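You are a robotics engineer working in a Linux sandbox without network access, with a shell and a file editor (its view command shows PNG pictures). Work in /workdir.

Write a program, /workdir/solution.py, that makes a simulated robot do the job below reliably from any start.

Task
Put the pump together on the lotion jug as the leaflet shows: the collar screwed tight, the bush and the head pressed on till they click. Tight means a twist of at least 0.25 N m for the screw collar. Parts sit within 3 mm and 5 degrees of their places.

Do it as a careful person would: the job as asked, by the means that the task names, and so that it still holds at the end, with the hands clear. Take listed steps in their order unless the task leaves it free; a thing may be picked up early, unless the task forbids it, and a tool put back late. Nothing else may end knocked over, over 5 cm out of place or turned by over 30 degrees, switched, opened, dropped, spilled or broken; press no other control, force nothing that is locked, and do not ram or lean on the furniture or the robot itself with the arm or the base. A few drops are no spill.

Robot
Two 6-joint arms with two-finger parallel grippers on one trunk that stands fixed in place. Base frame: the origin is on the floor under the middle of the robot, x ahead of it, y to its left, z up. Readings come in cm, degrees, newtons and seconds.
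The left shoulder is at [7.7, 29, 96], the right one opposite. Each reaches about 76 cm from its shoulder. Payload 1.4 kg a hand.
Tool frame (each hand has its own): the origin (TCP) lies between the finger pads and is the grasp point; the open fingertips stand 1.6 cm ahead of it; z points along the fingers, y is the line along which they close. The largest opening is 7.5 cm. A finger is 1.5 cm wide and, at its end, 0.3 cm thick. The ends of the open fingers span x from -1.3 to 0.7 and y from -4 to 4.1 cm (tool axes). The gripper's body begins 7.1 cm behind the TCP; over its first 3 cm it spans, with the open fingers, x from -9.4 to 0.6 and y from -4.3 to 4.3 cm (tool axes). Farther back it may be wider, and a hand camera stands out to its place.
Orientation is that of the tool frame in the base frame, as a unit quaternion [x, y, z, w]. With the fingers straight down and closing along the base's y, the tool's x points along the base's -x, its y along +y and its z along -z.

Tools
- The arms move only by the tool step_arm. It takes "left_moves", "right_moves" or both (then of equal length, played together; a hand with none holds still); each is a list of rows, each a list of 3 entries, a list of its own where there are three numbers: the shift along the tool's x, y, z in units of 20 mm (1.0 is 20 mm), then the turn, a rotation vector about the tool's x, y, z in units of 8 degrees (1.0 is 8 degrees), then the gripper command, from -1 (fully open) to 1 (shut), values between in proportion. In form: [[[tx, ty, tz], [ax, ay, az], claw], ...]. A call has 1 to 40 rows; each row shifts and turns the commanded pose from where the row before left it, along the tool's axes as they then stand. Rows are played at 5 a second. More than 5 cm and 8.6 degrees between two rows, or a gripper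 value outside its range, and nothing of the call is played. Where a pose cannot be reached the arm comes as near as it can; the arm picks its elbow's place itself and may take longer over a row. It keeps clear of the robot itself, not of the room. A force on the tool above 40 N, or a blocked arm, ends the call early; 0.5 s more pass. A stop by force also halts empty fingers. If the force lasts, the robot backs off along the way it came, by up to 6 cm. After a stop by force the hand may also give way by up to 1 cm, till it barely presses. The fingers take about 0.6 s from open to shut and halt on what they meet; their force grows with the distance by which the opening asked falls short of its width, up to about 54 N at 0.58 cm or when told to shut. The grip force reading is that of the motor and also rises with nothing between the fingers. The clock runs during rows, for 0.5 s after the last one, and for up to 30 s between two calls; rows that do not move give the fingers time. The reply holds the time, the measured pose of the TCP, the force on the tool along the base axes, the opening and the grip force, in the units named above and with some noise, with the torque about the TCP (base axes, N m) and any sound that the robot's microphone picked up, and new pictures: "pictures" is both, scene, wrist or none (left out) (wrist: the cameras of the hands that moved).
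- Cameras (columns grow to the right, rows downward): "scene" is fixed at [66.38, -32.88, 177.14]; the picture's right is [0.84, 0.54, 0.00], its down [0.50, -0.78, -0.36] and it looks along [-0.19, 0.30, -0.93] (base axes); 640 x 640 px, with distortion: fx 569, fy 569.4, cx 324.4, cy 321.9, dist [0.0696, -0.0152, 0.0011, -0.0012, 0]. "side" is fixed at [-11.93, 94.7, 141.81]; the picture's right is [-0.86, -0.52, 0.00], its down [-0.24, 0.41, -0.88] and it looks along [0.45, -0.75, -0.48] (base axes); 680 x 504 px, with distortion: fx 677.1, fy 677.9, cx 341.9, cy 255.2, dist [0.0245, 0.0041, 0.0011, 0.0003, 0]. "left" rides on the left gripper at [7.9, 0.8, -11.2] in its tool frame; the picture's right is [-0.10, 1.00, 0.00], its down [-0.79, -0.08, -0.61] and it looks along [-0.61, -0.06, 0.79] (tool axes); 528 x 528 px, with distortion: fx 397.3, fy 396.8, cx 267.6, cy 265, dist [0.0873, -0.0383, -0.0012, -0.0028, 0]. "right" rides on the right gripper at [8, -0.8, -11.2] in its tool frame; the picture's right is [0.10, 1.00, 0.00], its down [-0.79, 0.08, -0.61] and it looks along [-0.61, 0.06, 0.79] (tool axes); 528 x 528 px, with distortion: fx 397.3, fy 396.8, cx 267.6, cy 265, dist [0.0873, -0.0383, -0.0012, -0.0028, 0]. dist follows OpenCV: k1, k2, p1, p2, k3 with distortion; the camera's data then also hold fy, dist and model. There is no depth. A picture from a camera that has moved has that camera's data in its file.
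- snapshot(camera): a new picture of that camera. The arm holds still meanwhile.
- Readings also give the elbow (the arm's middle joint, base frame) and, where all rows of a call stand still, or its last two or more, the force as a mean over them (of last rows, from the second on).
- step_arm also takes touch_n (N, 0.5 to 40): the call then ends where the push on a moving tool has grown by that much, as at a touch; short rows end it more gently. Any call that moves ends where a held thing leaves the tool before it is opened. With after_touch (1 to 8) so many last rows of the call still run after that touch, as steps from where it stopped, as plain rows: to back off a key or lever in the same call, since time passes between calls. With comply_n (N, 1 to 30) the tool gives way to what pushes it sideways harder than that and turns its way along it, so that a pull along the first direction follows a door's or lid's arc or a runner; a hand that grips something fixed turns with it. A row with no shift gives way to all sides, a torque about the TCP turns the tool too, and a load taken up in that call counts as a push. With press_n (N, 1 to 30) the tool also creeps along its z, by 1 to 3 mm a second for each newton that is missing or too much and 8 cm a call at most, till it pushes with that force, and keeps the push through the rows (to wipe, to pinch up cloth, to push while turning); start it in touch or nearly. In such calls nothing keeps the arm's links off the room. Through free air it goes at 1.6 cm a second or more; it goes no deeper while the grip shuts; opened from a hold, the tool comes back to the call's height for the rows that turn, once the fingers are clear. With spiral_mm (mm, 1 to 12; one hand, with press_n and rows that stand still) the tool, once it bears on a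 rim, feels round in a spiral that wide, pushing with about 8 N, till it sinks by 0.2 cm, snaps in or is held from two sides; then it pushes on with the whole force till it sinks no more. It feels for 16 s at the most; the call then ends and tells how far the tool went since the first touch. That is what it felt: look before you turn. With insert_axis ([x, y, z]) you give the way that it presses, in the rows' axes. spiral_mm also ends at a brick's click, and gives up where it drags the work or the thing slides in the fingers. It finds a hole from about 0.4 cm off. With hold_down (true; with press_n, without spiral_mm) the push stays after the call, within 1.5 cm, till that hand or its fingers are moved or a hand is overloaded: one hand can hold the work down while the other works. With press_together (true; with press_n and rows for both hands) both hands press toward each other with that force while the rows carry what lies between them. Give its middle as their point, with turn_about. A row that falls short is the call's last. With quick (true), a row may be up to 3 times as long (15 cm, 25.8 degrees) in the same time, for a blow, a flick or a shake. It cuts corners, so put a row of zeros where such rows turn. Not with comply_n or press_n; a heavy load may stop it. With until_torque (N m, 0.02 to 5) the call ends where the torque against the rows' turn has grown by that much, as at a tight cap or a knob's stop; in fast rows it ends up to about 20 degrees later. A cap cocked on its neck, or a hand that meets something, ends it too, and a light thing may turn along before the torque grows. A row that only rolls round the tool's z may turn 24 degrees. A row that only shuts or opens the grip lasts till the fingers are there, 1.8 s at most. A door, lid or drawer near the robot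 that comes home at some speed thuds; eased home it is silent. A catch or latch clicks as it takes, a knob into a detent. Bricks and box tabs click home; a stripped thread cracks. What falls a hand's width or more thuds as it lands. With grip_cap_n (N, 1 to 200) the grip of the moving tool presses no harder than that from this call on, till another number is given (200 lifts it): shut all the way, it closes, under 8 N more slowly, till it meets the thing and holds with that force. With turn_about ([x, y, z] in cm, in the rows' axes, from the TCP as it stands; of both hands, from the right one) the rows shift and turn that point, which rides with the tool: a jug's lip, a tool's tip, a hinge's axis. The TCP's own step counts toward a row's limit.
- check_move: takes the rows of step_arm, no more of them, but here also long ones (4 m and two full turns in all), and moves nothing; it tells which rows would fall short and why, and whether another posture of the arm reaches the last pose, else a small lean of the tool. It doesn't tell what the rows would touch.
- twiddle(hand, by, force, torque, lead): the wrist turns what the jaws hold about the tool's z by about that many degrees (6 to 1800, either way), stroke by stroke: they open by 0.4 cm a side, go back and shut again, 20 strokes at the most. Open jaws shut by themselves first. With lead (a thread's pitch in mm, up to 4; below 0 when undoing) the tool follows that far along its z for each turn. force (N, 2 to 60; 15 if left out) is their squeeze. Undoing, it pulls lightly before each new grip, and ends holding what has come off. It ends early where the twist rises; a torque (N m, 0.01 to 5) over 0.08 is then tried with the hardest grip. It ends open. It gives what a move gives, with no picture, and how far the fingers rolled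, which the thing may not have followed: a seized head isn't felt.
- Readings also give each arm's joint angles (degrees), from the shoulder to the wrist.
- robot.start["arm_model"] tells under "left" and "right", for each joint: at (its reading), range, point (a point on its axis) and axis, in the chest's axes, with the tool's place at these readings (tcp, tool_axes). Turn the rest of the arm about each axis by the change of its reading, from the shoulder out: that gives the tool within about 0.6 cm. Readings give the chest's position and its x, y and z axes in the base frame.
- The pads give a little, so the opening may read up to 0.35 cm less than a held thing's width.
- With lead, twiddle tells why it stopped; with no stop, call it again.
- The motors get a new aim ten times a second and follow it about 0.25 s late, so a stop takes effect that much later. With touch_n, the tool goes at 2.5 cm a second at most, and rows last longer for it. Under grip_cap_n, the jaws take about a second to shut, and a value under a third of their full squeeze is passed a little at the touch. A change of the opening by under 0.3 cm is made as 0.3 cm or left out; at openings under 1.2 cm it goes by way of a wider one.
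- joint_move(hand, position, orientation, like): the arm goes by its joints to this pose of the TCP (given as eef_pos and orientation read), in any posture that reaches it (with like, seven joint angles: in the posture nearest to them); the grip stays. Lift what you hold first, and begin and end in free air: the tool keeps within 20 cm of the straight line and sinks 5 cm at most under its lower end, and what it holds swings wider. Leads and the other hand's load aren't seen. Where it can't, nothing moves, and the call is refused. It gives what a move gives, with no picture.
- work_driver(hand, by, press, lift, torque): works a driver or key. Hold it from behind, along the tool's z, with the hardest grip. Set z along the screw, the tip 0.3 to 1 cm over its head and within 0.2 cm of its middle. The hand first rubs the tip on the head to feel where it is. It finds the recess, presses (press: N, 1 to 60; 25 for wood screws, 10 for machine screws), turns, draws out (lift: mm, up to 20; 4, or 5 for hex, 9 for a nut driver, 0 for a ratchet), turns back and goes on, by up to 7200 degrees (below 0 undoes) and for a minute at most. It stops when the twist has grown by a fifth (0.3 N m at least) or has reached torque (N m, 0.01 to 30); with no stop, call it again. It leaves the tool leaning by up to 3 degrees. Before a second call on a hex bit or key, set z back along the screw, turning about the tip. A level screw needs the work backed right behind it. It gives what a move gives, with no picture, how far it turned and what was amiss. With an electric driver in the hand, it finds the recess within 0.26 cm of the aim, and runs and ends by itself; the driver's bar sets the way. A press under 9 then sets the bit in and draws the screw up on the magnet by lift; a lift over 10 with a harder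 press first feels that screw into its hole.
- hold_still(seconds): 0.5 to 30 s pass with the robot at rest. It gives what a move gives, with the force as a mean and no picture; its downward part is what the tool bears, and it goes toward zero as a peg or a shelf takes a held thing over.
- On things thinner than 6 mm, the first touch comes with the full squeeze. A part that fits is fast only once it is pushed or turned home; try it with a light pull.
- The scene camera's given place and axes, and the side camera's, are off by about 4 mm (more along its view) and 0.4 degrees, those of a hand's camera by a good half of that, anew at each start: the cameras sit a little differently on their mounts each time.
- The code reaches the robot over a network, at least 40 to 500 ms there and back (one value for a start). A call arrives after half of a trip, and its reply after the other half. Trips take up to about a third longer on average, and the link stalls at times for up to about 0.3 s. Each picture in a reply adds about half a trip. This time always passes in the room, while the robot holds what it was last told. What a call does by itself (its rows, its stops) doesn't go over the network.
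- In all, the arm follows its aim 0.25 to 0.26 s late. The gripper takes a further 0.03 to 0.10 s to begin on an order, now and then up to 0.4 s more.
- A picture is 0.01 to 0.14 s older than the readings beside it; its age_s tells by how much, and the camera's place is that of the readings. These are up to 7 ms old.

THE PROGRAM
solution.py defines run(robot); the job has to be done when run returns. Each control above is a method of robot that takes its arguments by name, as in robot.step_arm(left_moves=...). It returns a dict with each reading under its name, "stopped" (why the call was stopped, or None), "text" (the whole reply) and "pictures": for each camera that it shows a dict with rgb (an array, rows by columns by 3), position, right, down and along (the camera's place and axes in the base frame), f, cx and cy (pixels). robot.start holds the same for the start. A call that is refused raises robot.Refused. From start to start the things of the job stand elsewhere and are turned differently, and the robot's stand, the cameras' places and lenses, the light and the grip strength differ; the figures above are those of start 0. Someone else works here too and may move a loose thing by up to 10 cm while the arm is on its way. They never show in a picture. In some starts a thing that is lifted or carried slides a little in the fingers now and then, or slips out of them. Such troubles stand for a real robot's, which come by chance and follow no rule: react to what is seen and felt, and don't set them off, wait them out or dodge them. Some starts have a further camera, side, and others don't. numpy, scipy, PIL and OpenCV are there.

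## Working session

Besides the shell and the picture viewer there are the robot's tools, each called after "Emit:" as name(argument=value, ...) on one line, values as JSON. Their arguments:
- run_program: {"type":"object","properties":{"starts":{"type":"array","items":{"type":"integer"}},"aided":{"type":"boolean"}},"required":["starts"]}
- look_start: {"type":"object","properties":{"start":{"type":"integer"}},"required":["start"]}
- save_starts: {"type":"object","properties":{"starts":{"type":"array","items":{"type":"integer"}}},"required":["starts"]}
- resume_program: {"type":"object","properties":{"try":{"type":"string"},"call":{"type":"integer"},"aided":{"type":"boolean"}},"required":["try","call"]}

Start 0 reads:
time: 0.0
left_eef_pos: [30.51, 14.0, 100.73]
left_orientation: [0.004, 1.0, 0.002, 0.004]
left_force: [-1.0, 0.8, -0.1]
left_ft_torque: [-0.02, 0.01, 0.0]
left_grip_width: 7.5
left_grasp_force: 0.1
left_joint angles: [29.2, 12.9, 0.0, 83.9, 82.9, 90.4, 28.8]
left_elbow: [12.9, 26.19, 121.7]
right_eef_pos: [26.79, -44.58, 100.65]
right_orientation: [0.005, 1.0, -0.001, -0.003]
right_force: [0.3, 0.5, -0.5]
right_ft_torque: [-0.04, 0.01, 0.02]
right_grip_width: 7.5
right_grasp_force: 0.0
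right_joint angles: [-29.9, 4.7, 0.0, 93.8, 81.9, 90.3, -29.3]
right_elbow: [9.61, -32.1, 122.3]
chest position: [0.01, -0.01, 96.0]
chest axes: [[1.0, 0.0, 0.0], [0.0, 1.0, 0.0], [0.0, 0.0, 1.0]]
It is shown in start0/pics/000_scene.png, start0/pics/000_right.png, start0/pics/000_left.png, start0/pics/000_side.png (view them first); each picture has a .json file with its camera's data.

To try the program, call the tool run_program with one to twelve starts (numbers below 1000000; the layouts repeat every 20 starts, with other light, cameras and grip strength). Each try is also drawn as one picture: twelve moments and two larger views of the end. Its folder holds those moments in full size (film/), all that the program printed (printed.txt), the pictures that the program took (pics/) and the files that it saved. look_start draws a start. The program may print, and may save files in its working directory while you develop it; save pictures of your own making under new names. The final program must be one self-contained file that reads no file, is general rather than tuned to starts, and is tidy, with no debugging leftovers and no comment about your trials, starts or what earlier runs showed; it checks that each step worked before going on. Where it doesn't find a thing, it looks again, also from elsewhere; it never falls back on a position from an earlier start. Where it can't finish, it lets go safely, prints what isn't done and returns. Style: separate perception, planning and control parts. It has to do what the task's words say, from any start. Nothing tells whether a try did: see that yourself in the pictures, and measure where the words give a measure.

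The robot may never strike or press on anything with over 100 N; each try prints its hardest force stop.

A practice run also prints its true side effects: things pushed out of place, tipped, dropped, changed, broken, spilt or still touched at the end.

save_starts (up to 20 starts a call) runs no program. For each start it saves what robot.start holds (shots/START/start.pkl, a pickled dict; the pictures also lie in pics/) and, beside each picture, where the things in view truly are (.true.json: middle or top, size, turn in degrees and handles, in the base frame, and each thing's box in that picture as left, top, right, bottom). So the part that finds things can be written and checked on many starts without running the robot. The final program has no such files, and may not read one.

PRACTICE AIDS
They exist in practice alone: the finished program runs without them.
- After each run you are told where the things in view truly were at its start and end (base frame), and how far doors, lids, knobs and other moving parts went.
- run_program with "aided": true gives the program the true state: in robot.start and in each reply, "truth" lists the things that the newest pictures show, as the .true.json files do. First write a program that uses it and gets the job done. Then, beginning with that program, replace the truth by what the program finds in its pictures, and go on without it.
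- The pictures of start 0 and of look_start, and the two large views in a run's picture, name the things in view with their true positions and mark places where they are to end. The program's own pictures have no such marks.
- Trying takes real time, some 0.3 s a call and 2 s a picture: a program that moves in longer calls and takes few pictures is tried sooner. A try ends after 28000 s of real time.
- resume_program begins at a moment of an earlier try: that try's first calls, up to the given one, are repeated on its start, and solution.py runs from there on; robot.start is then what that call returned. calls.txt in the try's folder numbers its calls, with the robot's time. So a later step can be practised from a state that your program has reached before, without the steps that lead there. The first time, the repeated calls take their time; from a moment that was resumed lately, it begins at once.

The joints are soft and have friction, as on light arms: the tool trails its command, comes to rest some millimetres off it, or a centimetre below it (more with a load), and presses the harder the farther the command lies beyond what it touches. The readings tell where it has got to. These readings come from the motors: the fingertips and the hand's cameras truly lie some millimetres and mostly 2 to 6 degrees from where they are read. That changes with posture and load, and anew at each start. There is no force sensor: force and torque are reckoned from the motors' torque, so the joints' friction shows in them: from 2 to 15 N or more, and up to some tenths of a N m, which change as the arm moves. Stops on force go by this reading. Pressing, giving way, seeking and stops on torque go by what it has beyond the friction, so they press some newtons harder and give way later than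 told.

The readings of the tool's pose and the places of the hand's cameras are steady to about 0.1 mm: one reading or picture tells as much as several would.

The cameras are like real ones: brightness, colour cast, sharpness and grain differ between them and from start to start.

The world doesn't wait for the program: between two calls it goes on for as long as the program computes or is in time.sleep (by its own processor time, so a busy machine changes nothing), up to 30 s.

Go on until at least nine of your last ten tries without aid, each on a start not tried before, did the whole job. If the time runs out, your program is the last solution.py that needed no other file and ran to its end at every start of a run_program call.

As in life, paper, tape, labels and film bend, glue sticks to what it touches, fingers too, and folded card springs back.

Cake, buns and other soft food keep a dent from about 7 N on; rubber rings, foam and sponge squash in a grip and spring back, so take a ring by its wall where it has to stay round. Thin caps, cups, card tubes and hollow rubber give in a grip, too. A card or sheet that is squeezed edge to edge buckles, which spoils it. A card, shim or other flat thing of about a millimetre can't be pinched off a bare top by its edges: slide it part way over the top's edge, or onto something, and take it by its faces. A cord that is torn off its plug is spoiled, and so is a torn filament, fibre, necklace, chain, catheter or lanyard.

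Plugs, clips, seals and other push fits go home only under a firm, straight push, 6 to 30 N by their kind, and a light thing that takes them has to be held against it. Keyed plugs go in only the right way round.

```bash
cd /workdir; ls -laR . | head -50; for f in start0/pics/*.json; do echo $f; cat $f; echo; done; nproc; free -g; python3 -c "import sys, numpy, scipy, cv2, PIL; print(sys.version, numpy.__version__, scipy.__version__, cv2.__version__, PIL.__version__)"
```

```text
.:
total 16
drwxr-xr-x  4 agent agent 4096 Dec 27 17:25 .
drwxr-xr-x 22 root  root  4096 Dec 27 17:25 ..
drwxr-xr-x  2 agent agent 4096 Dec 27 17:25 pics
drwxr-xr-x  3 agent agent 4096 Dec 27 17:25 start0

./pics:
total 8
drwxr-xr-x 2 agent agent 4096 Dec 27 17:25 .
drwxr-xr-x 4 agent agent 4096 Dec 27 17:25 ..

./start0:
total 12
drwxr-xr-x 3 agent agent 4096 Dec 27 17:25 .
drwxr-xr-x 4 agent agent 4096 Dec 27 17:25 ..
drwxr-xr-x 2 agent agent 4096 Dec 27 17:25 pics

./start0/pics:
total 1548
drwxr-xr-x 2 agent agent   4096 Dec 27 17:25 .
drwxr-xr-x 3 agent agent   4096 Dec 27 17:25 ..
-rw-r--r-- 1 agent agent    276 Jan  1  1970 000_left.json
-rw-r--r-- 1 agent agent 347347 Jan  1  1970 000_left.png
-rw-r--r-- 1 agent agent    278 Jan  1  1970 000_right.json
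-rw-r--r-- 1 agent agent 285083 Jan  1  1970 000_right.png
-rw-r--r-- 1 agent agent    275 Jan  1  1970 000_scene.json
-rw-r--r-- 1 agent agent 478678 Jan  1  1970 000_scene.png
-rw-r--r-- 1 agent agent    273 Jan  1  1970 000_side.json
-rw-r--r-- 1 agent agent 444262 Jan  1  1970 000_side.png
start0/pics/000_left.json
{"position": [22.37, 14.81, 111.96], "right": [0.1054, 0.9944, 0.0049], "down": [0.7813, -0.0859, 0.6182], "along": [0.6151, -0.0615, -0.786], "f": 397.3, "cx": 267.6, "cy": 265.0, "fy": 396.8, "dist": [0.0873, -0.0383, -0.0012, -0.0028, 0], "model": "radial", "age_s": 0.028}
start0/pics/000_right.json
{"position": [18.85, -45.28, 111.88], "right": [-0.0874, 0.9962, -0.0005], "down": [0.7924, 0.0698, 0.6061], "along": [0.6038, 0.0526, -0.7954], "f": 397.3, "cx": 267.6, "cy": 265.0, "fy": 396.8, "dist": [0.0873, -0.0383, -0.0012, -0.0028, 0], "model": "radial", "age_s": 0.046}
start0/pics/000_scene.json
{"position": [66.38, -32.88, 177.14], "right": [0.8411, 0.5408, 0.0], "down": [0.5046, -0.7849, -0.3597], "along": [-0.1945, 0.3025, -0.9331], "f": 569.0, "cx": 324.4, "cy": 321.9, "fy": 569.4, "dist": [0.0696, -0.0152, 0.0011, -0.0012, 0], "model": "radial", "age_s": 0.118}
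start0/pics/000_side.json
{"position": [-11.93, 94.7, 141.81], "right": [-0.8571, -0.5152, 0.0], "down": [-0.245, 0.4077, -0.8796], "along": [0.4531, -0.7539, -0.4757], "f": 677.1, "cx": 341.9, "cy": 255.2, "fy": 677.9, "dist": [0.0245, 0.0041, 0.0011, 0.0003, 0], "model": "radial", "age_s": 0.074}
2
               total        used        free      shared  buff/cache   available
Mem:               3           0           3           0           0           3
Swap:              0           0           0
3.13.15 (main, Aug  5 2026, 12:25:43) [GCC 15.3.0] 2.3.5 1.16.1 4.12.0 12.3.0
```

View /workdir/start0/pics/000_scene.png

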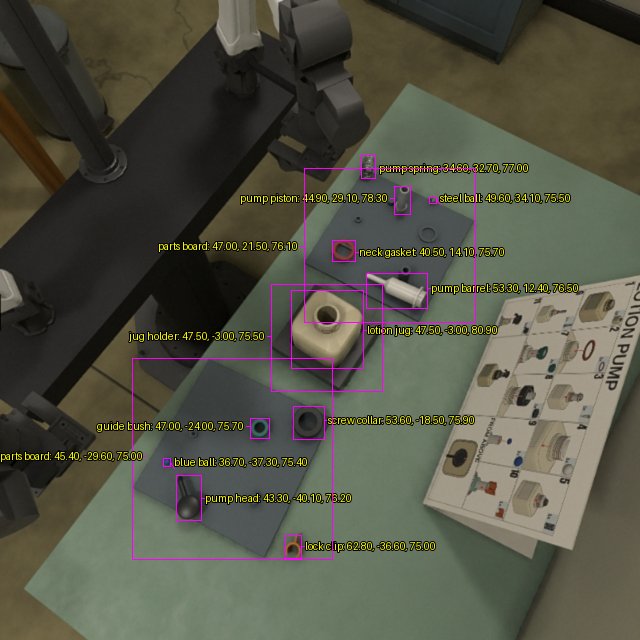

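View /workdir/start0/pics/000_right.png

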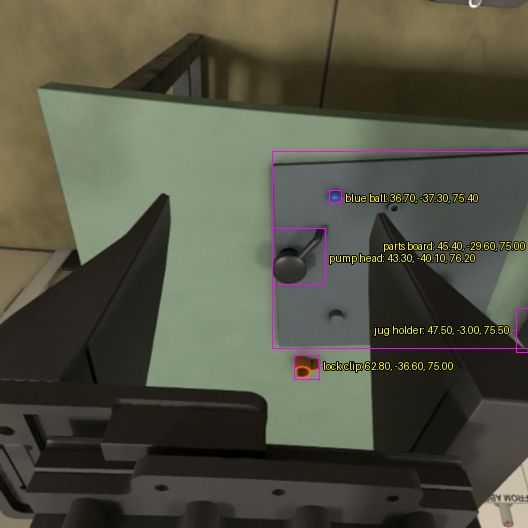

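View /workdir/start0/pics/000_left.png

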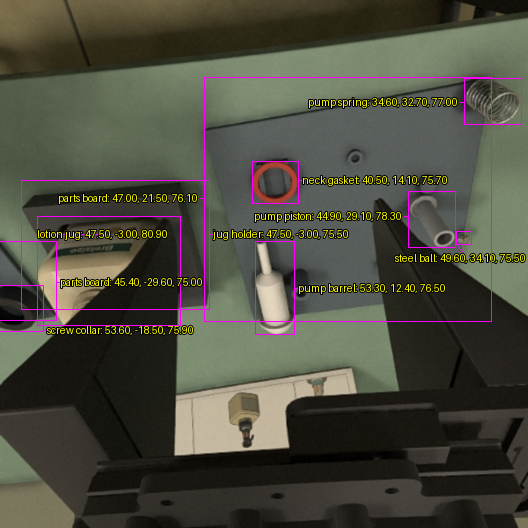

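View /workdir/start0/pics/000_side.png

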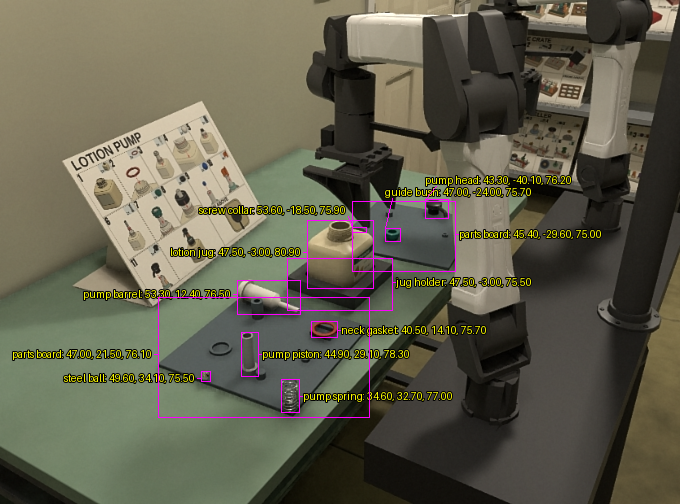

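Emit:
save_starts(starts=[0,1,2,3,4,5,6,7,8,9,10,11,12,13,14,15,16,17,18,19])

```text
shots/0: start.pkl, pics/000_scene.true.json, pics/000_right.true.json, pics/000_left.true.json, pics/000_side.true.json
shots/1: start.pkl, pics/000_scene.true.json, pics/000_right.true.json, pics/000_left.true.json, pics/000_side.true.json
shots/2: start.pkl, pics/000_scene.true.json, pics/000_right.true.json, pics/000_left.true.json, pics/000_side.true.json
shots/3: start.pkl, pics/000_scene.true.json, pics/000_right.true.json, pics/000_left.true.json, pics/000_side.true.json
shots/4: start.pkl, pics/000_scene.true.json, pics/000_right.true.json, pics/000_left.true.json, pics/000_side.true.json
shots/5: start.pkl, pics/000_scene.true.json, pics/000_right.true.json, pics/000_left.true.json, pics/000_side.true.json
shots/6: start.pkl, pics/000_scene.true.json, pics/000_right.true.json, pics/000_left.true.json, pics/000_side.true.json
shots/7: start.pkl, pics/000_scene.true.json, pics/000_right.true.json, pics/000_left.true.json, pics/000_side.true.json
shots/8: start.pkl, pics/000_scene.true.json, pics/000_right.true.json, pics/000_left.true.json, pics/000_side.true.json
shots/9: start.pkl, pics/000_scene.true.json, pics/000_right.true.json, pics/000_left.true.json, pics/000_side.true.json
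shots/10: start.pkl, pics/000_scene.true.json, pics/000_right.true.json, pics/000_left.true.json, pics/000_side.true.json
shots/11: start.pkl, pics/000_scene.true.json, pics/000_right.true.json, pics/000_left.true.json, pics/000_side.true.json
shots/12: start.pkl, pics/000_scene.true.json, pics/000_right.true.json, pics/000_left.true.json, pics/000_side.true.json
shots/13: start.pkl, pics/000_scene.true.json, pics/000_right.true.json, pics/000_left.true.json, pics/000_side.true.json
shots/14: start.pkl, pics/000_scene.true.json, pics/000_right.true.json, pics/000_left.true.json, pics/000_side.true.json
shots/15: start.pkl, pics/000_scene.true.json, pics/000_right.true.json, pics/000_left.true.json, pics/000_side.true.json
shots/16: start.pkl, pics/000_scene.true.json, pics/000_right.true.json, pics/000_left.true.json, pics/000_side.true.json
shots/17: start.pkl, pics/000_scene.true.json, pics/000_right.true.json, pics/000_left.true.json, pics/000_side.true.json
shots/18: start.pkl, pics/000_scene.true.json, pics/000_right.true.json, pics/000_left.true.json, pics/000_side.true.json
shots/19: start.pkl, pics/000_scene.true.json, pics/000_right.true.json, pics/000_left.true.json, pics/000_side.true.json
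```

```bash
cd /workdir; ls -la shots/0 shots/0/pics; cat shots/0/pics/000_scene.true.json; python3 -c "
import pickle
s=pickle.load(open('shots/0/start.pkl','rb'))
for k,v in s.items():
    if k=='pictures':
        for c,p in v.items(): print(c,{a:(b if a!='rgb' else b.shape) for a,b in p.items()})
    else: print(k,':',v)
"
```

```text
shots/0:
total 3856
drwxr-xr-x  3 agent agent    4096 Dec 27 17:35 .
drwxr-xr-x 22 agent agent    4096 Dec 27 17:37 ..
drwxr-xr-x  2 agent agent    4096 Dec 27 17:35 pics
-rw-r--r--  1 agent agent 3935135 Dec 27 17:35 start.pkl

shots/0/pics:
total 1568
drwxr-xr-x 2 agent agent   4096 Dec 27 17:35 .
drwxr-xr-x 3 agent agent   4096 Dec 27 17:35 ..
-rw-r--r-- 1 agent agent    276 Jan  1  1970 000_left.json
-rw-r--r-- 1 agent agent 350328 Jan  1  1970 000_left.png
-rw-r--r-- 1 agent agent   2175 Jan  1  1970 000_left.true.json
-rw-r--r-- 1 agent agent    278 Jan  1  1970 000_right.json
-rw-r--r-- 1 agent agent 293929 Jan  1  1970 000_right.png
-rw-r--r-- 1 agent agent   2038 Jan  1  1970 000_right.true.json
-rw-r--r-- 1 agent agent    275 Jan  1  1970 000_scene.json
-rw-r--r-- 1 agent agent 474238 Jan  1  1970 000_scene.png
-rw-r--r-- 1 agent agent   2299 Jan  1  1970 000_scene.true.json
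-rw-r--r-- 1 agent agent    273 Jan  1  1970 000_side.json
-rw-r--r-- 1 agent agent 439976 Jan  1  1970 000_side.png
-rw-r--r-- 1 agent agent   2241 Jan  1  1970 000_side.true.json
{"time_s": 0.0, "things": [{"name": "neck gasket", "centre": [40.5, 14.1, 75.7], "size": [4.4, 4.4, 0.3], "yaw": -87.0, "tilt": 0, "foot_top_z": [75.6, 75.9], "box": [332, 240, 355, 261]}, {"name": "pump barrel", "centre": [53.3, 12.4, 76.5], "size": [4.4, 4.4, 12.1], "yaw": 94.0, "tilt": 84, "foot_top_z": [73.7, 79.3], "box": [366, 273, 427, 308]}, {"name": "steel ball", "centre": [49.6, 34.1, 75.5], "size": [1.4, 1.4, 1.4], "yaw": -85.0, "tilt": 0, "foot_top_z": [74.8, 76.2], "box": [429, 197, 436, 203]}, {"name": "pump spring", "centre": [34.6, 32.7, 77.0], "size": [2.5, 2.5, 4.5], "yaw": -92.0, "tilt": 0, "foot_top_z": [74.8, 79.3], "box": [361, 155, 375, 178]}, {"name": "pump piston", "centre": [44.9, 29.1, 78.3], "size": [2.6, 2.6, 7.0], "yaw": 63.0, "tilt": 0, "foot_top_z": [74.8, 81.8], "box": [394, 186, 410, 214]}, {"name": "blue ball", "centre": [36.7, -37.3, 75.4], "size": [1.2, 1.2, 1.2], "yaw": -35.0, "tilt": 0, "foot_top_z": [74.8, 76.0], "box": [163, 458, 170, 466]}, {"name": "lock clip", "centre": [62.8, -36.6, 75.0], "size": [2.6, 3.3, 2.0], "yaw": 19.0, "tilt": 0, "foot_top_z": [74.0, 75.9], "box": [285, 535, 301, 558]}, {"name": "guide bush", "centre": [47.0, -24.0, 75.7], "size": [3.2, 3.2, 1.8], "yaw": 98.0, "tilt": 0, "foot_top_z": [74.8, 76.6], "box": [250, 418, 269, 438]}, {"name": "screw collar", "centre": [53.6, -18.5, 75.9], "size": [5.4, 5.4, 2.3], "yaw": 55.0, "tilt": 0, "foot_top_z": [74.8, 77.1], "box": [293, 406, 324, 439]}, {"name": "pump head", "centre": [43.3, -40.1, 76.2], "size": [3.8, 7.5, 2.8], "yaw": -123.0, "tilt": 0, "foot_top_z": [74.8, 77.6], "box":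 [176, 475, 201, 520]}, {"name": "parts board", "centre": [47.0, 21.5, 76.1], "size": [25.6, 25.6, 4.2], "yaw": -87.0, "tilt": 0, "foot_top_z": [74.0, 78.2], "box": [304, 168, 475, 322]}, {"name": "lotion jug", "centre": [47.5, -3.0, 80.9], "size": [10.4, 10.4, 11.5], "yaw": -90.0, "tilt": 0, "foot_top_z": [75.1, 86.6], "box": [291, 290, 363, 368]}, {"name": "jug holder", "centre": [47.5, -3.0, 75.5], "size": [15.0, 15.0, 3.0], "yaw": -90.0, "tilt": 0, "foot_top_z": [74.0, 77.0], "box": [271, 284, 382, 391]}, {"name": "parts board", "centre": [45.4, -29.6, 75.0], "size": [25.6, 25.6, 2.0], "yaw": -83.0, "tilt": 0, "foot_top_z": [74.0, 76.0], "box": [132, 358, 332, 559]}]}stopped : None
text : time: 0.0
left_eef_pos: [30.51, 14.0, 100.73]
left_orientation: [0.004, 1.0, 0.002, 0.004]
left_force: [-1.0, 0.8, -0.1]
left_ft_torque: [-0.02, 0.01, 0.0]
left_grip_width: 7.5
left_grasp_force: 0.1
left_joint angles: [29.2, 12.9, 0.0, 83.9, 82.9, 90.4, 28.8]
left_elbow: [12.9, 26.19, 121.7]
right_eef_pos: [26.79, -44.58, 100.65]
right_orientation: [0.005, 1.0, -0.001, -0.003]
right_force: [0.3, 0.5, -0.5]
right_ft_torque: [-0.04, 0.01, 0.02]
right_grip_width: 7.5
right_grasp_force: 0.0
right_joint angles: [-29.9, 4.7, 0.0, 93.8, 81.9, 90.3, -29.3]
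right_elbow: [9.61, -32.1, 122.3]
chest position: [0.01, -0.01, 96.0]
chest axes: [[1.0, 0.0, 0.0], [0.0, 1.0, 0.0], [0.0, 0.0, 1.0]]
time : 0.0
left_eef_pos : [30.51, 14.0, 100.73]
left_orientation : [0.004, 1.0, 0.002, 0.004]
left_force : [-1.0, 0.8, -0.1]
left_ft_torque : [-0.02, 0.01, 0.0]
left_grip_width : 7.5
left_grasp_force : 0.1
left_joint angles : [29.2, 12.9, 0.0, 83.9, 82.9, 90.4, 28.8]
left_elbow : [12.9, 26.19, 121.7]
right_eef_pos : [26.79, -44.58, 100.65]
right_orientation : [0.005, 1.0, -0.001, -0.003]
right_force : [0.3, 0.5, -0.5]
right_ft_torque : [-0.04, 0.01, 0.02]
right_grip_width : 7.5
right_grasp_force : 0.0
right_joint angles : [-29.9, 4.7, 0.0, 93.8, 81.9, 90.3, -29.3]
right_elbow : [9.61, -32.1, 122.3]
chest position : [0.01, -0.01, 96.0]
chest axes : [[1.0, 0.0, 0.0], [0.0, 1.0, 0.0], [0.0, 0.0, 1.0]]
scene {'position': array([ 66.38, -32.88, 177.14]), 'right': array([0.8411, 0.5408, 0.    ]), 'down': array([ 0.5046, -0.7849, -0.3597]), 'along': array([-0.1945,  0.3025, -0.9331]), 'f': 569.0, 'cx': 324.4, 'cy': 321.9, 'fy': 569.4, 'dist': array([ 0.0696, -0.0152,  0.0011, -0.0012,  0.    ]), 'model': 'radial', 'age_s': 0.118, 'rgb': (640, 640, 3)}
right {'position': array([ 18.85, -45.28, 111.88]), 'right': array([-8.740e-02,  9.962e-01, -5.000e-04]), 'down': array([0.7924, 0.0698, 0.6061]), 'along': array([ 0.6038,  0.0526, -0.7954]), 'f': 397.3, 'cx': 267.6, 'cy': 265.0, 'fy': 396.8, 'dist': array([ 0.0873, -0.0383, -0.0012, -0.0028,  0.    ]), 'model': 'radial', 'age_s': 0.046, 'rgb': (528, 528, 3)}
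left {'position': array([ 22.37,  14.81, 111.96]), 'right': array([0.1054, 0.9944, 0.0049]), 'down': array([ 0.7813, -0.0859,  0.6182]), 'along': array([ 0.6151, -0.0615, -0.786 ]), 'f': 397.3, 'cx': 267.6, 'cy': 265.0, 'fy': 396.8, 'dist': array([ 0.0873, -0.0383, -0.0012, -0.0028,  0.    ]), 'model': 'radial', 'age_s': 0.028, 'rgb': (528, 528, 3)}
side {'position': array([-11.93,  94.7 , 141.81]), 'right': array([-0.8571, -0.5152,  0.    ]), 'down': array([-0.245 ,  0.4077, -0.8796]), 'along': array([ 0.4531, -0.7539, -0.4757]), 'f': 677.1, 'cx': 341.9, 'cy': 255.2, 'fy': 677.9, 'dist': array([0.0245, 0.0041, 0.0011, 0.0003, 0.    ]), 'model': 'radial', 'age_s': 0.074, 'rgb': (504, 680, 3)}
arm_model : {'left': {'at': [29.24, 12.86, 0.0, 83.93, 82.9, 90.41, 28.76], 'range': [[-148.0, 173.0], [-88.0, 118.0], [0.0, 0.0], [2.0, 175.0], [-88.0, 88.0], [2.0, 178.0], [-118.0, 118.0]], 'point': [[6.0, 30.0, -4.09], [7.74, 29.02, 0.0], [7.74, 29.02, 0.0], [12.87, 26.15, 25.74], [34.72, 13.92, 28.8], [38.2, 11.97, 21.42], [34.78, 13.91, 17.87]], 'axis': [[0.0, 0.0, -1.0], [0.4885, 0.8726, 0.0], [0.0, 0.0, 0.0], [0.4885, 0.8726, 0.0], [0.4885, 0.8726, 0.0], [0.8725, -0.4885, 0.0053], [-0.0082, -0.0037, 1.0]], 'slides': [False, False, False, False, False, False, False], 'tcp': [30.49, 14.0, 4.73], 'tool_axes': [[-0.9999, 0.0084, -0.0081], [0.0084, 1.0, 0.0038], [0.0082, 0.0037, -1.0]]}, 'right': {'at': [-29.92, 4.67, 0.0, 93.81, 81.85, 90.31, -29.32], 'range': [[-148.0, 173.0], [-88.0, 118.0], [0.0, 0.0], [2.0, 175.0], [-88.0, 88.0], [2.0, 178.0], [-118.0, 118.0]], 'point': [[6.0, -30.0, -4.09], [7.73, -31.0, 0.0], [7.73, -31.0, 0.0], [9.6, -32.07, 26.31], [31.37, -44.59, 28.63], [34.75, -46.55, 21.21], [31.3, -44.58, 17.7]], 'axis': [[0.0, 0.0, 1.0], [0.4988, 0.8667, 0.0], [0.0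, 0.0, 0.0], [0.4988, 0.8667, 0.0], [0.4988, 0.8667, 0.0], [-0.8667, 0.4988, 0.0058], [-0.0077, -0.0018, -1.0]], 'slides': [False, False, False, False, False, False, False], 'tcp': [26.8, -44.56, 4.64], 'tool_axes': [[-0.9999, 0.0105, 0.0077], [0.0105, 0.9999, -0.0018], [-0.0077, -0.0018, -1.0]]}}
```

```bash
cd /workdir; cat > tab.py <<'E'
import json,glob
for s in range(20):
    T={}
    for c in ['scene','left','right','side']:
        for t in json.load(open(f'shots/{s}/pics/000_{c}.true.json'))['things']:
            T[(t['name'],tuple(t['centre']))]=t
    print('== ',s)
    for k in sorted(T):
        t=T[k]; print('  %-14s'%t['name'],t['centre'],t['size'],t['yaw'],t['tilt'],t['foot_top_z'], {a:b for a,b in t.items() if a not in('name','centre','size','yaw','tilt','foot_top_z','box')} or '')
E
python3 tab.py | head -130; python3 -c "
import cv2,numpy as np
ims=[cv2.imread(f'shots/{s}/pics/000_scene.png') for s in range(20)]
print([i.shape for i in ims])
for k in range(5):
    a=[cv2.resize(i,(800,800),interpolation=cv2.INTER_CUBIC) for i in ims[4*k:4*k+4]]
    cv2.imwrite(f'pics/sc{k}.png',np.vstack([np.hstack(a[:2]),np.hstack(a[2:])]))
"
```

```text
==  0
  blue ball      [36.7, -37.3, 75.4] [1.2, 1.2, 1.2] -35.0 0 [74.8, 76.0] 
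  guide bush     [47.0, -24.0, 75.7] [3.2, 3.2, 1.8] 98.0 0 [74.8, 76.6] 
  jug holder     [47.5, -3.0, 75.5] [15.0, 15.0, 3.0] -90.0 0 [74.0, 77.0] 
  lock clip      [62.8, -36.6, 75.0] [2.6, 3.3, 2.0] 19.0 0 [74.0, 75.9] 
  lotion jug     [47.5, -3.0, 80.9] [10.4, 10.4, 11.5] -90.0 0 [75.1, 86.6] 
  neck gasket    [40.5, 14.1, 75.7] [4.4, 4.4, 0.3] -87.0 0 [75.6, 75.9] 
  parts board    [45.4, -29.6, 75.0] [25.6, 25.6, 2.0] -83.0 0 [74.0, 76.0] 
  parts board    [47.0, 21.5, 76.1] [25.6, 25.6, 4.2] -87.0 0 [74.0, 78.2] 
  pump barrel    [53.3, 12.4, 76.5] [4.4, 4.4, 12.1] 94.0 84 [73.7, 79.3] 
  pump head      [43.3, -40.1, 76.2] [3.8, 7.5, 2.8] -123.0 0 [74.8, 77.6] 
  pump piston    [44.9, 29.1, 78.3] [2.6, 2.6, 7.0] 63.0 0 [74.8, 81.8] 
  pump spring    [34.6, 32.7, 77.0] [2.5, 2.5, 4.5] -92.0 0 [74.8, 79.3] 
  screw collar   [53.6, -18.5, 75.9] [5.4, 5.4, 2.3] 55.0 0 [74.8, 77.1] 
  steel ball     [49.6, 34.1, 75.5] [1.4, 1.4, 1.4] -85.0 0 [74.8, 76.2] 
==  1
  blue ball      [56.3, -46.8, 75.4] [1.2, 1.2, 1.2] -99.0 0 [74.8, 76.0] 
  guide bush     [56.7, -30.4, 75.7] [3.2, 3.2, 1.8] 63.0 0 [74.8, 76.6] 
  lock clip      [55.4, -37.9, 75.8] [2.6, 3.3, 2.0] 166.0 0 [74.8, 76.7] 
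  neck gasket    [45.5, 12.4, 75.7] [4.4, 4.4, 0.3] -81.0 0 [75.6, 75.9] 
  parts board    [51.3, 20.4, 76.1] [25.6, 25.6, 4.2] -81.0 0 [74.0, 78.2] 
  parts board    [57.1, -37.4, 75.0] [25.6, 25.6, 2.0] -104.0 0 [74.0, 76.0] 
  pump barrel    [38.0, 27.2, 76.5] [4.4, 4.4, 12.1] 72.0 84 [73.6, 79.4] 
  pump head      [45.5, -39.9, 76.2] [3.8, 7.5, 2.8] 84.0 0 [74.8, 77.6] 
  pump piston    [51.4, 8.1, 78.3] [2.6, 2.6, 7.0] 15.0 0 [74.8, 81.8] 
  pump spring    [58.5, 29.9, 77.0] [2.5, 2.5, 4.5] 47.0 0 [74.8, 79.3] 
  screw collar   [62.0, -24.9, 75.8] [5.4, 5.4, 2.3] -103.0 16 [74.0, 77.7] 
  steel ball     [51.3, 31.7, 75.5] [1.4, 1.4, 1.4] -58.0 0 [74.8, 76.2] 
==  2
  blue ball      [32.8, -26.8, 75.4] [1.2, 1.2, 1.2] 0.0 0 [74.8, 76.0] 
  guide bush     [36.9, -11.2, 75.6] [3.2, 3.2, 1.8] 178.0 90 [73.4, 77.8] 
  jug holder     [37.5, 2.0, 75.5] [15.0, 15.0, 3.0] -90.0 0 [74.0, 77.0] 
  lock clip      [35.5, -32.3, 75.8] [2.6, 3.3, 2.0] 159.0 0 [74.8, 76.7] 
  lotion jug     [37.5, 2.0, 80.9] [10.4, 10.4, 11.5] -90.0 0 [75.1, 86.6] 
  neck gasket    [28.4, 20.1, 75.7] [4.4, 4.4, 0.3] -94.0 0 [75.6, 75.9] 
  parts board    [35.9, 26.6, 76.1] [25.6, 25.6, 4.2] -94.0 0 [74.0, 78.2] 
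  parts board    [37.4, -26.0, 75.0] [25.6, 25.6, 2.0] -97.0 0 [74.0, 76.0] 
  pump barrel    [49.9, 37.2, 76.4] [4.4, 4.4, 12.1] 31.0 92 [74.0, 78.8] 
  pump head      [44.2, -31.2, 76.2] [3.8, 7.5, 2.8] 54.0 0 [74.8, 77.6] 
  pump piston    [37.7, 27.1, 78.3] [2.6, 2.6, 7.0] -4.0 0 [74.8, 81.8] 
  pump spring    [48.3, 28.7, 77.0] [2.5, 2.5, 4.5] 16.0 0 [74.8, 79.3] 
  screw collar   [29.3, -18.8, 75.9] [5.4, 5.4, 2.3] 73.0 0 [74.8, 77.1] 
  steel ball     [31.1, 30.6, 75.5] [1.4, 1.4, 1.4] -147.0 0 [74.8, 76.2] 
==  3
  blue ball      [53.8, -35.6, 75.4] [1.2, 1.2, 1.2] -73.0 0 [74.8, 76.0] 
  guide bush     [52.7, -18.2, 74.9] [3.2, 3.2, 1.8] 100.0 0 [74.0, 75.8] 
  lock clip      [39.3, -39.7, 75.8] [2.6, 3.3, 2.0] -52.0 0 [74.8, 76.7] 
  neck gasket    [38.2, 20.4, 75.7] [4.4, 4.4, 0.3] -91.0 0 [75.6, 75.9] 
  parts board    [45.3, 27.3, 76.1] [25.6, 25.6, 4.2] -91.0 0 [74.0, 78.2] 
  parts board    [46.1, -34.3, 75.0] [25.6, 25.6, 2.0] -88.0 0 [74.0, 76.0] 
  pump barrel    [69.6, 33.0, 75.7] [4.4, 4.4, 12.1] 173.0 84 [72.3, 79.2] 
  pump head      [50.1, -43.2, 76.2] [3.8, 7.5, 2.8] -46.0 0 [74.8, 77.6] 
  pump piston    [49.0, 37.6, 78.3] [2.6, 2.6, 7.0] 34.0 0 [74.8, 81.8] 
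  pump spring    [34.1, 31.2, 77.0] [2.5, 2.5, 4.5] -97.0 0 [74.8, 79.3] 
  screw collar   [42.9, -26.7, 75.9] [5.4, 5.4, 2.3] 25.0 0 [74.8, 77.1] 
  steel ball     [57.3, 38.2, 75.5] [1.4, 1.4, 1.4] -23.0 0 [74.8, 76.2] 
==  4
  blue ball      [39.8, -36.9, 75.4] [1.2, 1.2, 1.2] -20.0 0 [74.8, 76.0] 
  guide bush     [54.6, -18.5, 75.7] [3.2, 3.2, 1.8] 126.0 0 [74.8, 76.6] 
  lock clip      [48.3, -31.1, 75.8] [2.6, 3.3, 2.0] -72.0 0 [74.8, 76.7] 
  neck gasket    [39.4, 22.2, 75.7] [4.4, 4.4, 0.3] -101.0 0 [75.6, 75.9] 
  parts board    [47.5, 27.8, 76.1] [25.6, 25.6, 4.2] -101.0 0 [74.0, 78.2] 
  parts board    [48.7, -31.1, 75.0] [25.6, 25.6, 2.0] -87.0 0 [74.0, 76.0] 
  pump barrel    [60.7, 30.1, 76.4] [4.4, 4.4, 12.1] -57.0 83 [73.3, 79.5] 
  pump head      [58.1, -34.6, 76.2] [3.8, 7.5, 2.8] 42.0 0 [74.8, 77.6] 
  pump piston    [46.0, 25.6, 78.3] [2.6, 2.6, 7.0] 149.0 0 [74.8, 81.8] 
  pump spring    [40.6, 27.6, 77.0] [2.5, 2.5, 4.5] -95.0 0 [74.8, 79.3] 
  screw collar   [61.5, -17.9, 75.6] [5.4, 5.4, 2.3] 179.0 10 [73.8, 77.4] 
  steel ball     [34.6, 25.7, 75.5] [1.4, 1.4, 1.4] 74.0 0 [74.8, 76.2] 
==  5
  blue ball      [37.9, -17.3, 75.4] [1.2, 1.2, 1.2] -177.0 0 [74.8, 76.0] 
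  guide bush     [28.6, -20.5, 75.5] [3.2, 3.2, 1.8] 81.0 68 [73.1, 77.9] 
  jug holder     [42.5, 7.0, 75.5] [15.0, 15.0, 3.0] -90.0 0 [74.0, 77.0] 
  lock clip      [45.3, -21.7, 75.8] [2.6, 3.3, 2.0] 95.0 0 [74.8, 76.7] 
  lotion jug     [42.5, 7.0, 80.9] [10.4, 10.4, 11.5] -90.0 0 [75.1, 86.6] 
  neck gasket    [34.0, 29.8, 75.7] [4.4, 4.4, 0.3] -96.0 0 [75.6, 75.9] 
  parts board    [41.7, 36.1, 76.1] [25.6, 25.6, 4.2] -96.0 0 [74.0, 78.2] 
  parts board    [43.0, -22.2, 75.0] [25.6, 25.6, 2.0] -92.0 0 [74.0, 76.0] 
  pump barrel    [57.2, 43.8, 75.8] [4.4, 4.4, 12.1] 76.0 85 [72.9, 78.7] 
  pump head      [55.5, -22.6, 75.4] [3.8, 7.5, 2.8] -87.0 0 [74.0, 76.8] 
  pump piston    [39.6, 33.7, 78.3] [2.6, 2.6, 7.0] -108.0 0 [74.8, 81.8] 
  pump spring    [50.5, 19.8, 75.2] [2.5, 2.5, 4.5] 173.0 90 [73.7, 76.7] 
  screw collar   [55.5, -34.3, 75.7] [5.4, 5.4, 2.3] 176.0 12 [73.8, 77.6] 
  steel ball     [37.2, 40.6, 75.5] [1.4, 1.4, 1.4] 71.0 0 [74.8, 76.2] 
==  6
  blue ball      [37.2, -40.5, 75.4] [1.2, 1.2, 1.2] -159.0 0 [74.8, 76.0] 
  guide bush     [40.6, -20.0, 75.3] [3.2, 3.2, 1.8] 119.0 24 [73.6, 77.0] 
  jug holder     [42.5, -3.0, 75.5] [15.0, 15.0, 3.0] -90.0 0 [74.0, 77.0] 
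  lock clip      [46.2, -31.6, 75.8] [2.6, 3.3, 2.0] 147.0 0 [74.8, 76.7] 
  lotion jug     [42.5, -3.0, 80.9] [10.4, 10.4, 11.5] -90.0 0 [75.1, 86.6] 
  neck gasket    [36.0, 24.0, 75.7] [4.4, 4.4, 0.3] -97.0 0 [75.6, 75.9] 
  parts board    [43.8, 30.1, 76.1] [25.6, 25.6, 4.2] -97.0 0 [74.0, 78.2] 
  parts board    [48.3, -33.3, 75.0] [25.6, 25.6, 2.0] -86.0 0 [74.0, 76.0] 
  pump barrel    [44.1, 28.6, 76.5] [4.4, 4.4, 12.1] 105.0 84 [73.7, 79.3] 
  pump head      [54.7, -28.1, 76.2] [3.8, 7.5, 2.8] -88.0 0 [74.8, 77.6] 
  pump piston    [52.3, 18.9, 78.3] [2.6, 2.6, 7.0] -106.0 0 [74.8, 81.8] 
  pump spring    [36.0, 29.4, 77.0] [2.5, 2.5, 4.5] -79.0 0 [74.8, 79.3] 
  screw collar   [50.0, -19.8, 75.8] [5.4, 5.4, 2.3] -69.0 16 [73.8, 77.9] 
  steel ball     [54.5, 27.8, 75.5] [1.4, 1.4, 1.4] 71.0 0 [74.8, 76.2] 
==  7
  blue ball      [58.4, -30.0, 74.6] [1.2, 1.2, 1.2] -58.0 0 [74.0, 75.2] 
  guide bush     [37.2, -19.7, 75.7] [3.2, 3.2, 1.8] -23.0 0 [74.8, 76.6] 
  lock clip      [33.7, -40.1, 75.8] [2.6, 3.3, 2.0] -40.0 0 [74.8, 76.7] 
  neck gasket    [38.1, 21.9, 75.7] [4.4, 4.4, 0.3] -94.0 0 [75.6, 75.9] 
  parts board    [42.5, -32.0, 75.0] [25.6, 25.6, 2.0] -90.0 0 [74.0, 76.0] 
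  parts board    [45.5, 28.4, 76.1] [25.6, 25.6, 4.2] -94.0 0 [74.0, 78.2] 
  pump barrel    [57.8, 16.8, 76.4] [4.4, 4.4, 12.1] -80.0 83 [73.0, 79.7] 
  pump head      [53.9, -40.7, 76.2] [3.8, 7.5, 2.8] -171.0 0 [74.8, 77.6] 
  pump piston    [41.1, 34.5, 78.3] [2.6, 2.6, 7.0] 139.0 0 [74.8, 81.8] 
  pump spring    [54.3, 25.7, 77.0] [2.5, 2.5, 4.5] -1.0 0 [74.8, 79.3] 
  screw collar   [46.7, -18.4, 75.8] [5.4, 5.4, 2.3] 28.0 15 [73.7, 77.8] 
  steel ball     [42.3, 18.5, 75.5] [1.4, 1.4, 1.4] 163.0 0 [74.8, 76.2] 
==  8
  blue ball      [41.4, -39.3, 75.4] [1.2, 1.2, 1.2] -84.0 0 [74.8, 76.0] 
  guide bush     [40.0, -34.5, 75.7] [3.2, 3.2, 1.8] -76.0 0 [74.8, 76.6] 
  jug holder     [52.5, -3.0, 75.5] [15.0, 15.0, 3.0] -90.0 0 [74.0, 77.0] 
  lock clip      [50.3, -30.3, 75.8] [2.6, 3.3, 2.0] -150.0 0 [74.8, 76.7] 
  lotion jug     [52.5, -3.0, 80.9] [10.4, 10.4, 11.5] -90.0 0 [75.1, 86.6] 
  neck gasket    [44.9, 20.8, 75.7] [4.4, 4.4, 0.3] -86.0 0 [75.6, 75.9] 
  parts board    [51.4, 28.2, 76.1] [25.6, 25.6, 4.2] -86.0 0 [74.0, 78.2] 
  parts board    [52.2, -35.6, 75.0] [25.6, 25.6, 2.0] -104.0 0 [74.0, 76.0] 
  pump barrel    [76.9, 30.4, 75.7] [4.4, 4.4, 12.1] 159.0 84 [72.0, 79.4] 
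  pump head      [68.5, -35.4, 75.3] [3.8, 7.5, 2.8] 114.0 70 [72.2, 78.3] 
  pump piston    [40.5, 35.2, 78.3] [2.6, 2.6, 7.0] 40.0 0 [74.8, 81.8] 
  pump spring    [49.6, 28.0, 77.0] [2.5, 2.5, 4.5] -166.0 0 [74.8, 79.3] 
  screw collar   [40.6, -26.2, 75.8] [5.4, 5.4, 2.3] -41.0 15 [73.8, 77.8] 
  steel ball     [62.5, 22.9, 75.5] [1.4, 1.4, 1.4] -8.0 0 [74.8, 76.2] 
==  9
  blue ball      [43.3, -38.1, 75.4] [1.2, 1.2, 1.2] -124.0 0 [74.8, 76.0] 
  guide bush     [60.8, -20.3, 75.7] [3.2, 3.2, 1.8] -108.0 0 [74.8, 76.6] 
[(640, 640, 3), (640, 640, 3), (640, 640, 3), (640, 640, 3), (640, 640, 3), (640, 640, 3), (640, 640, 3), (640, 640, 3), (640, 640, 3), (640, 640, 3), (640, 640, 3), (640, 640, 3), (640, 640, 3), (640, 640, 3), (640, 640, 3), (640, 640, 3), (640, 640, 3), (640, 640, 3), (640, 640, 3), (640, 640, 3)]Exception ignored on flushing sys.stdout:
BrokenPipeError: [Errno 32] Broken pipe
```

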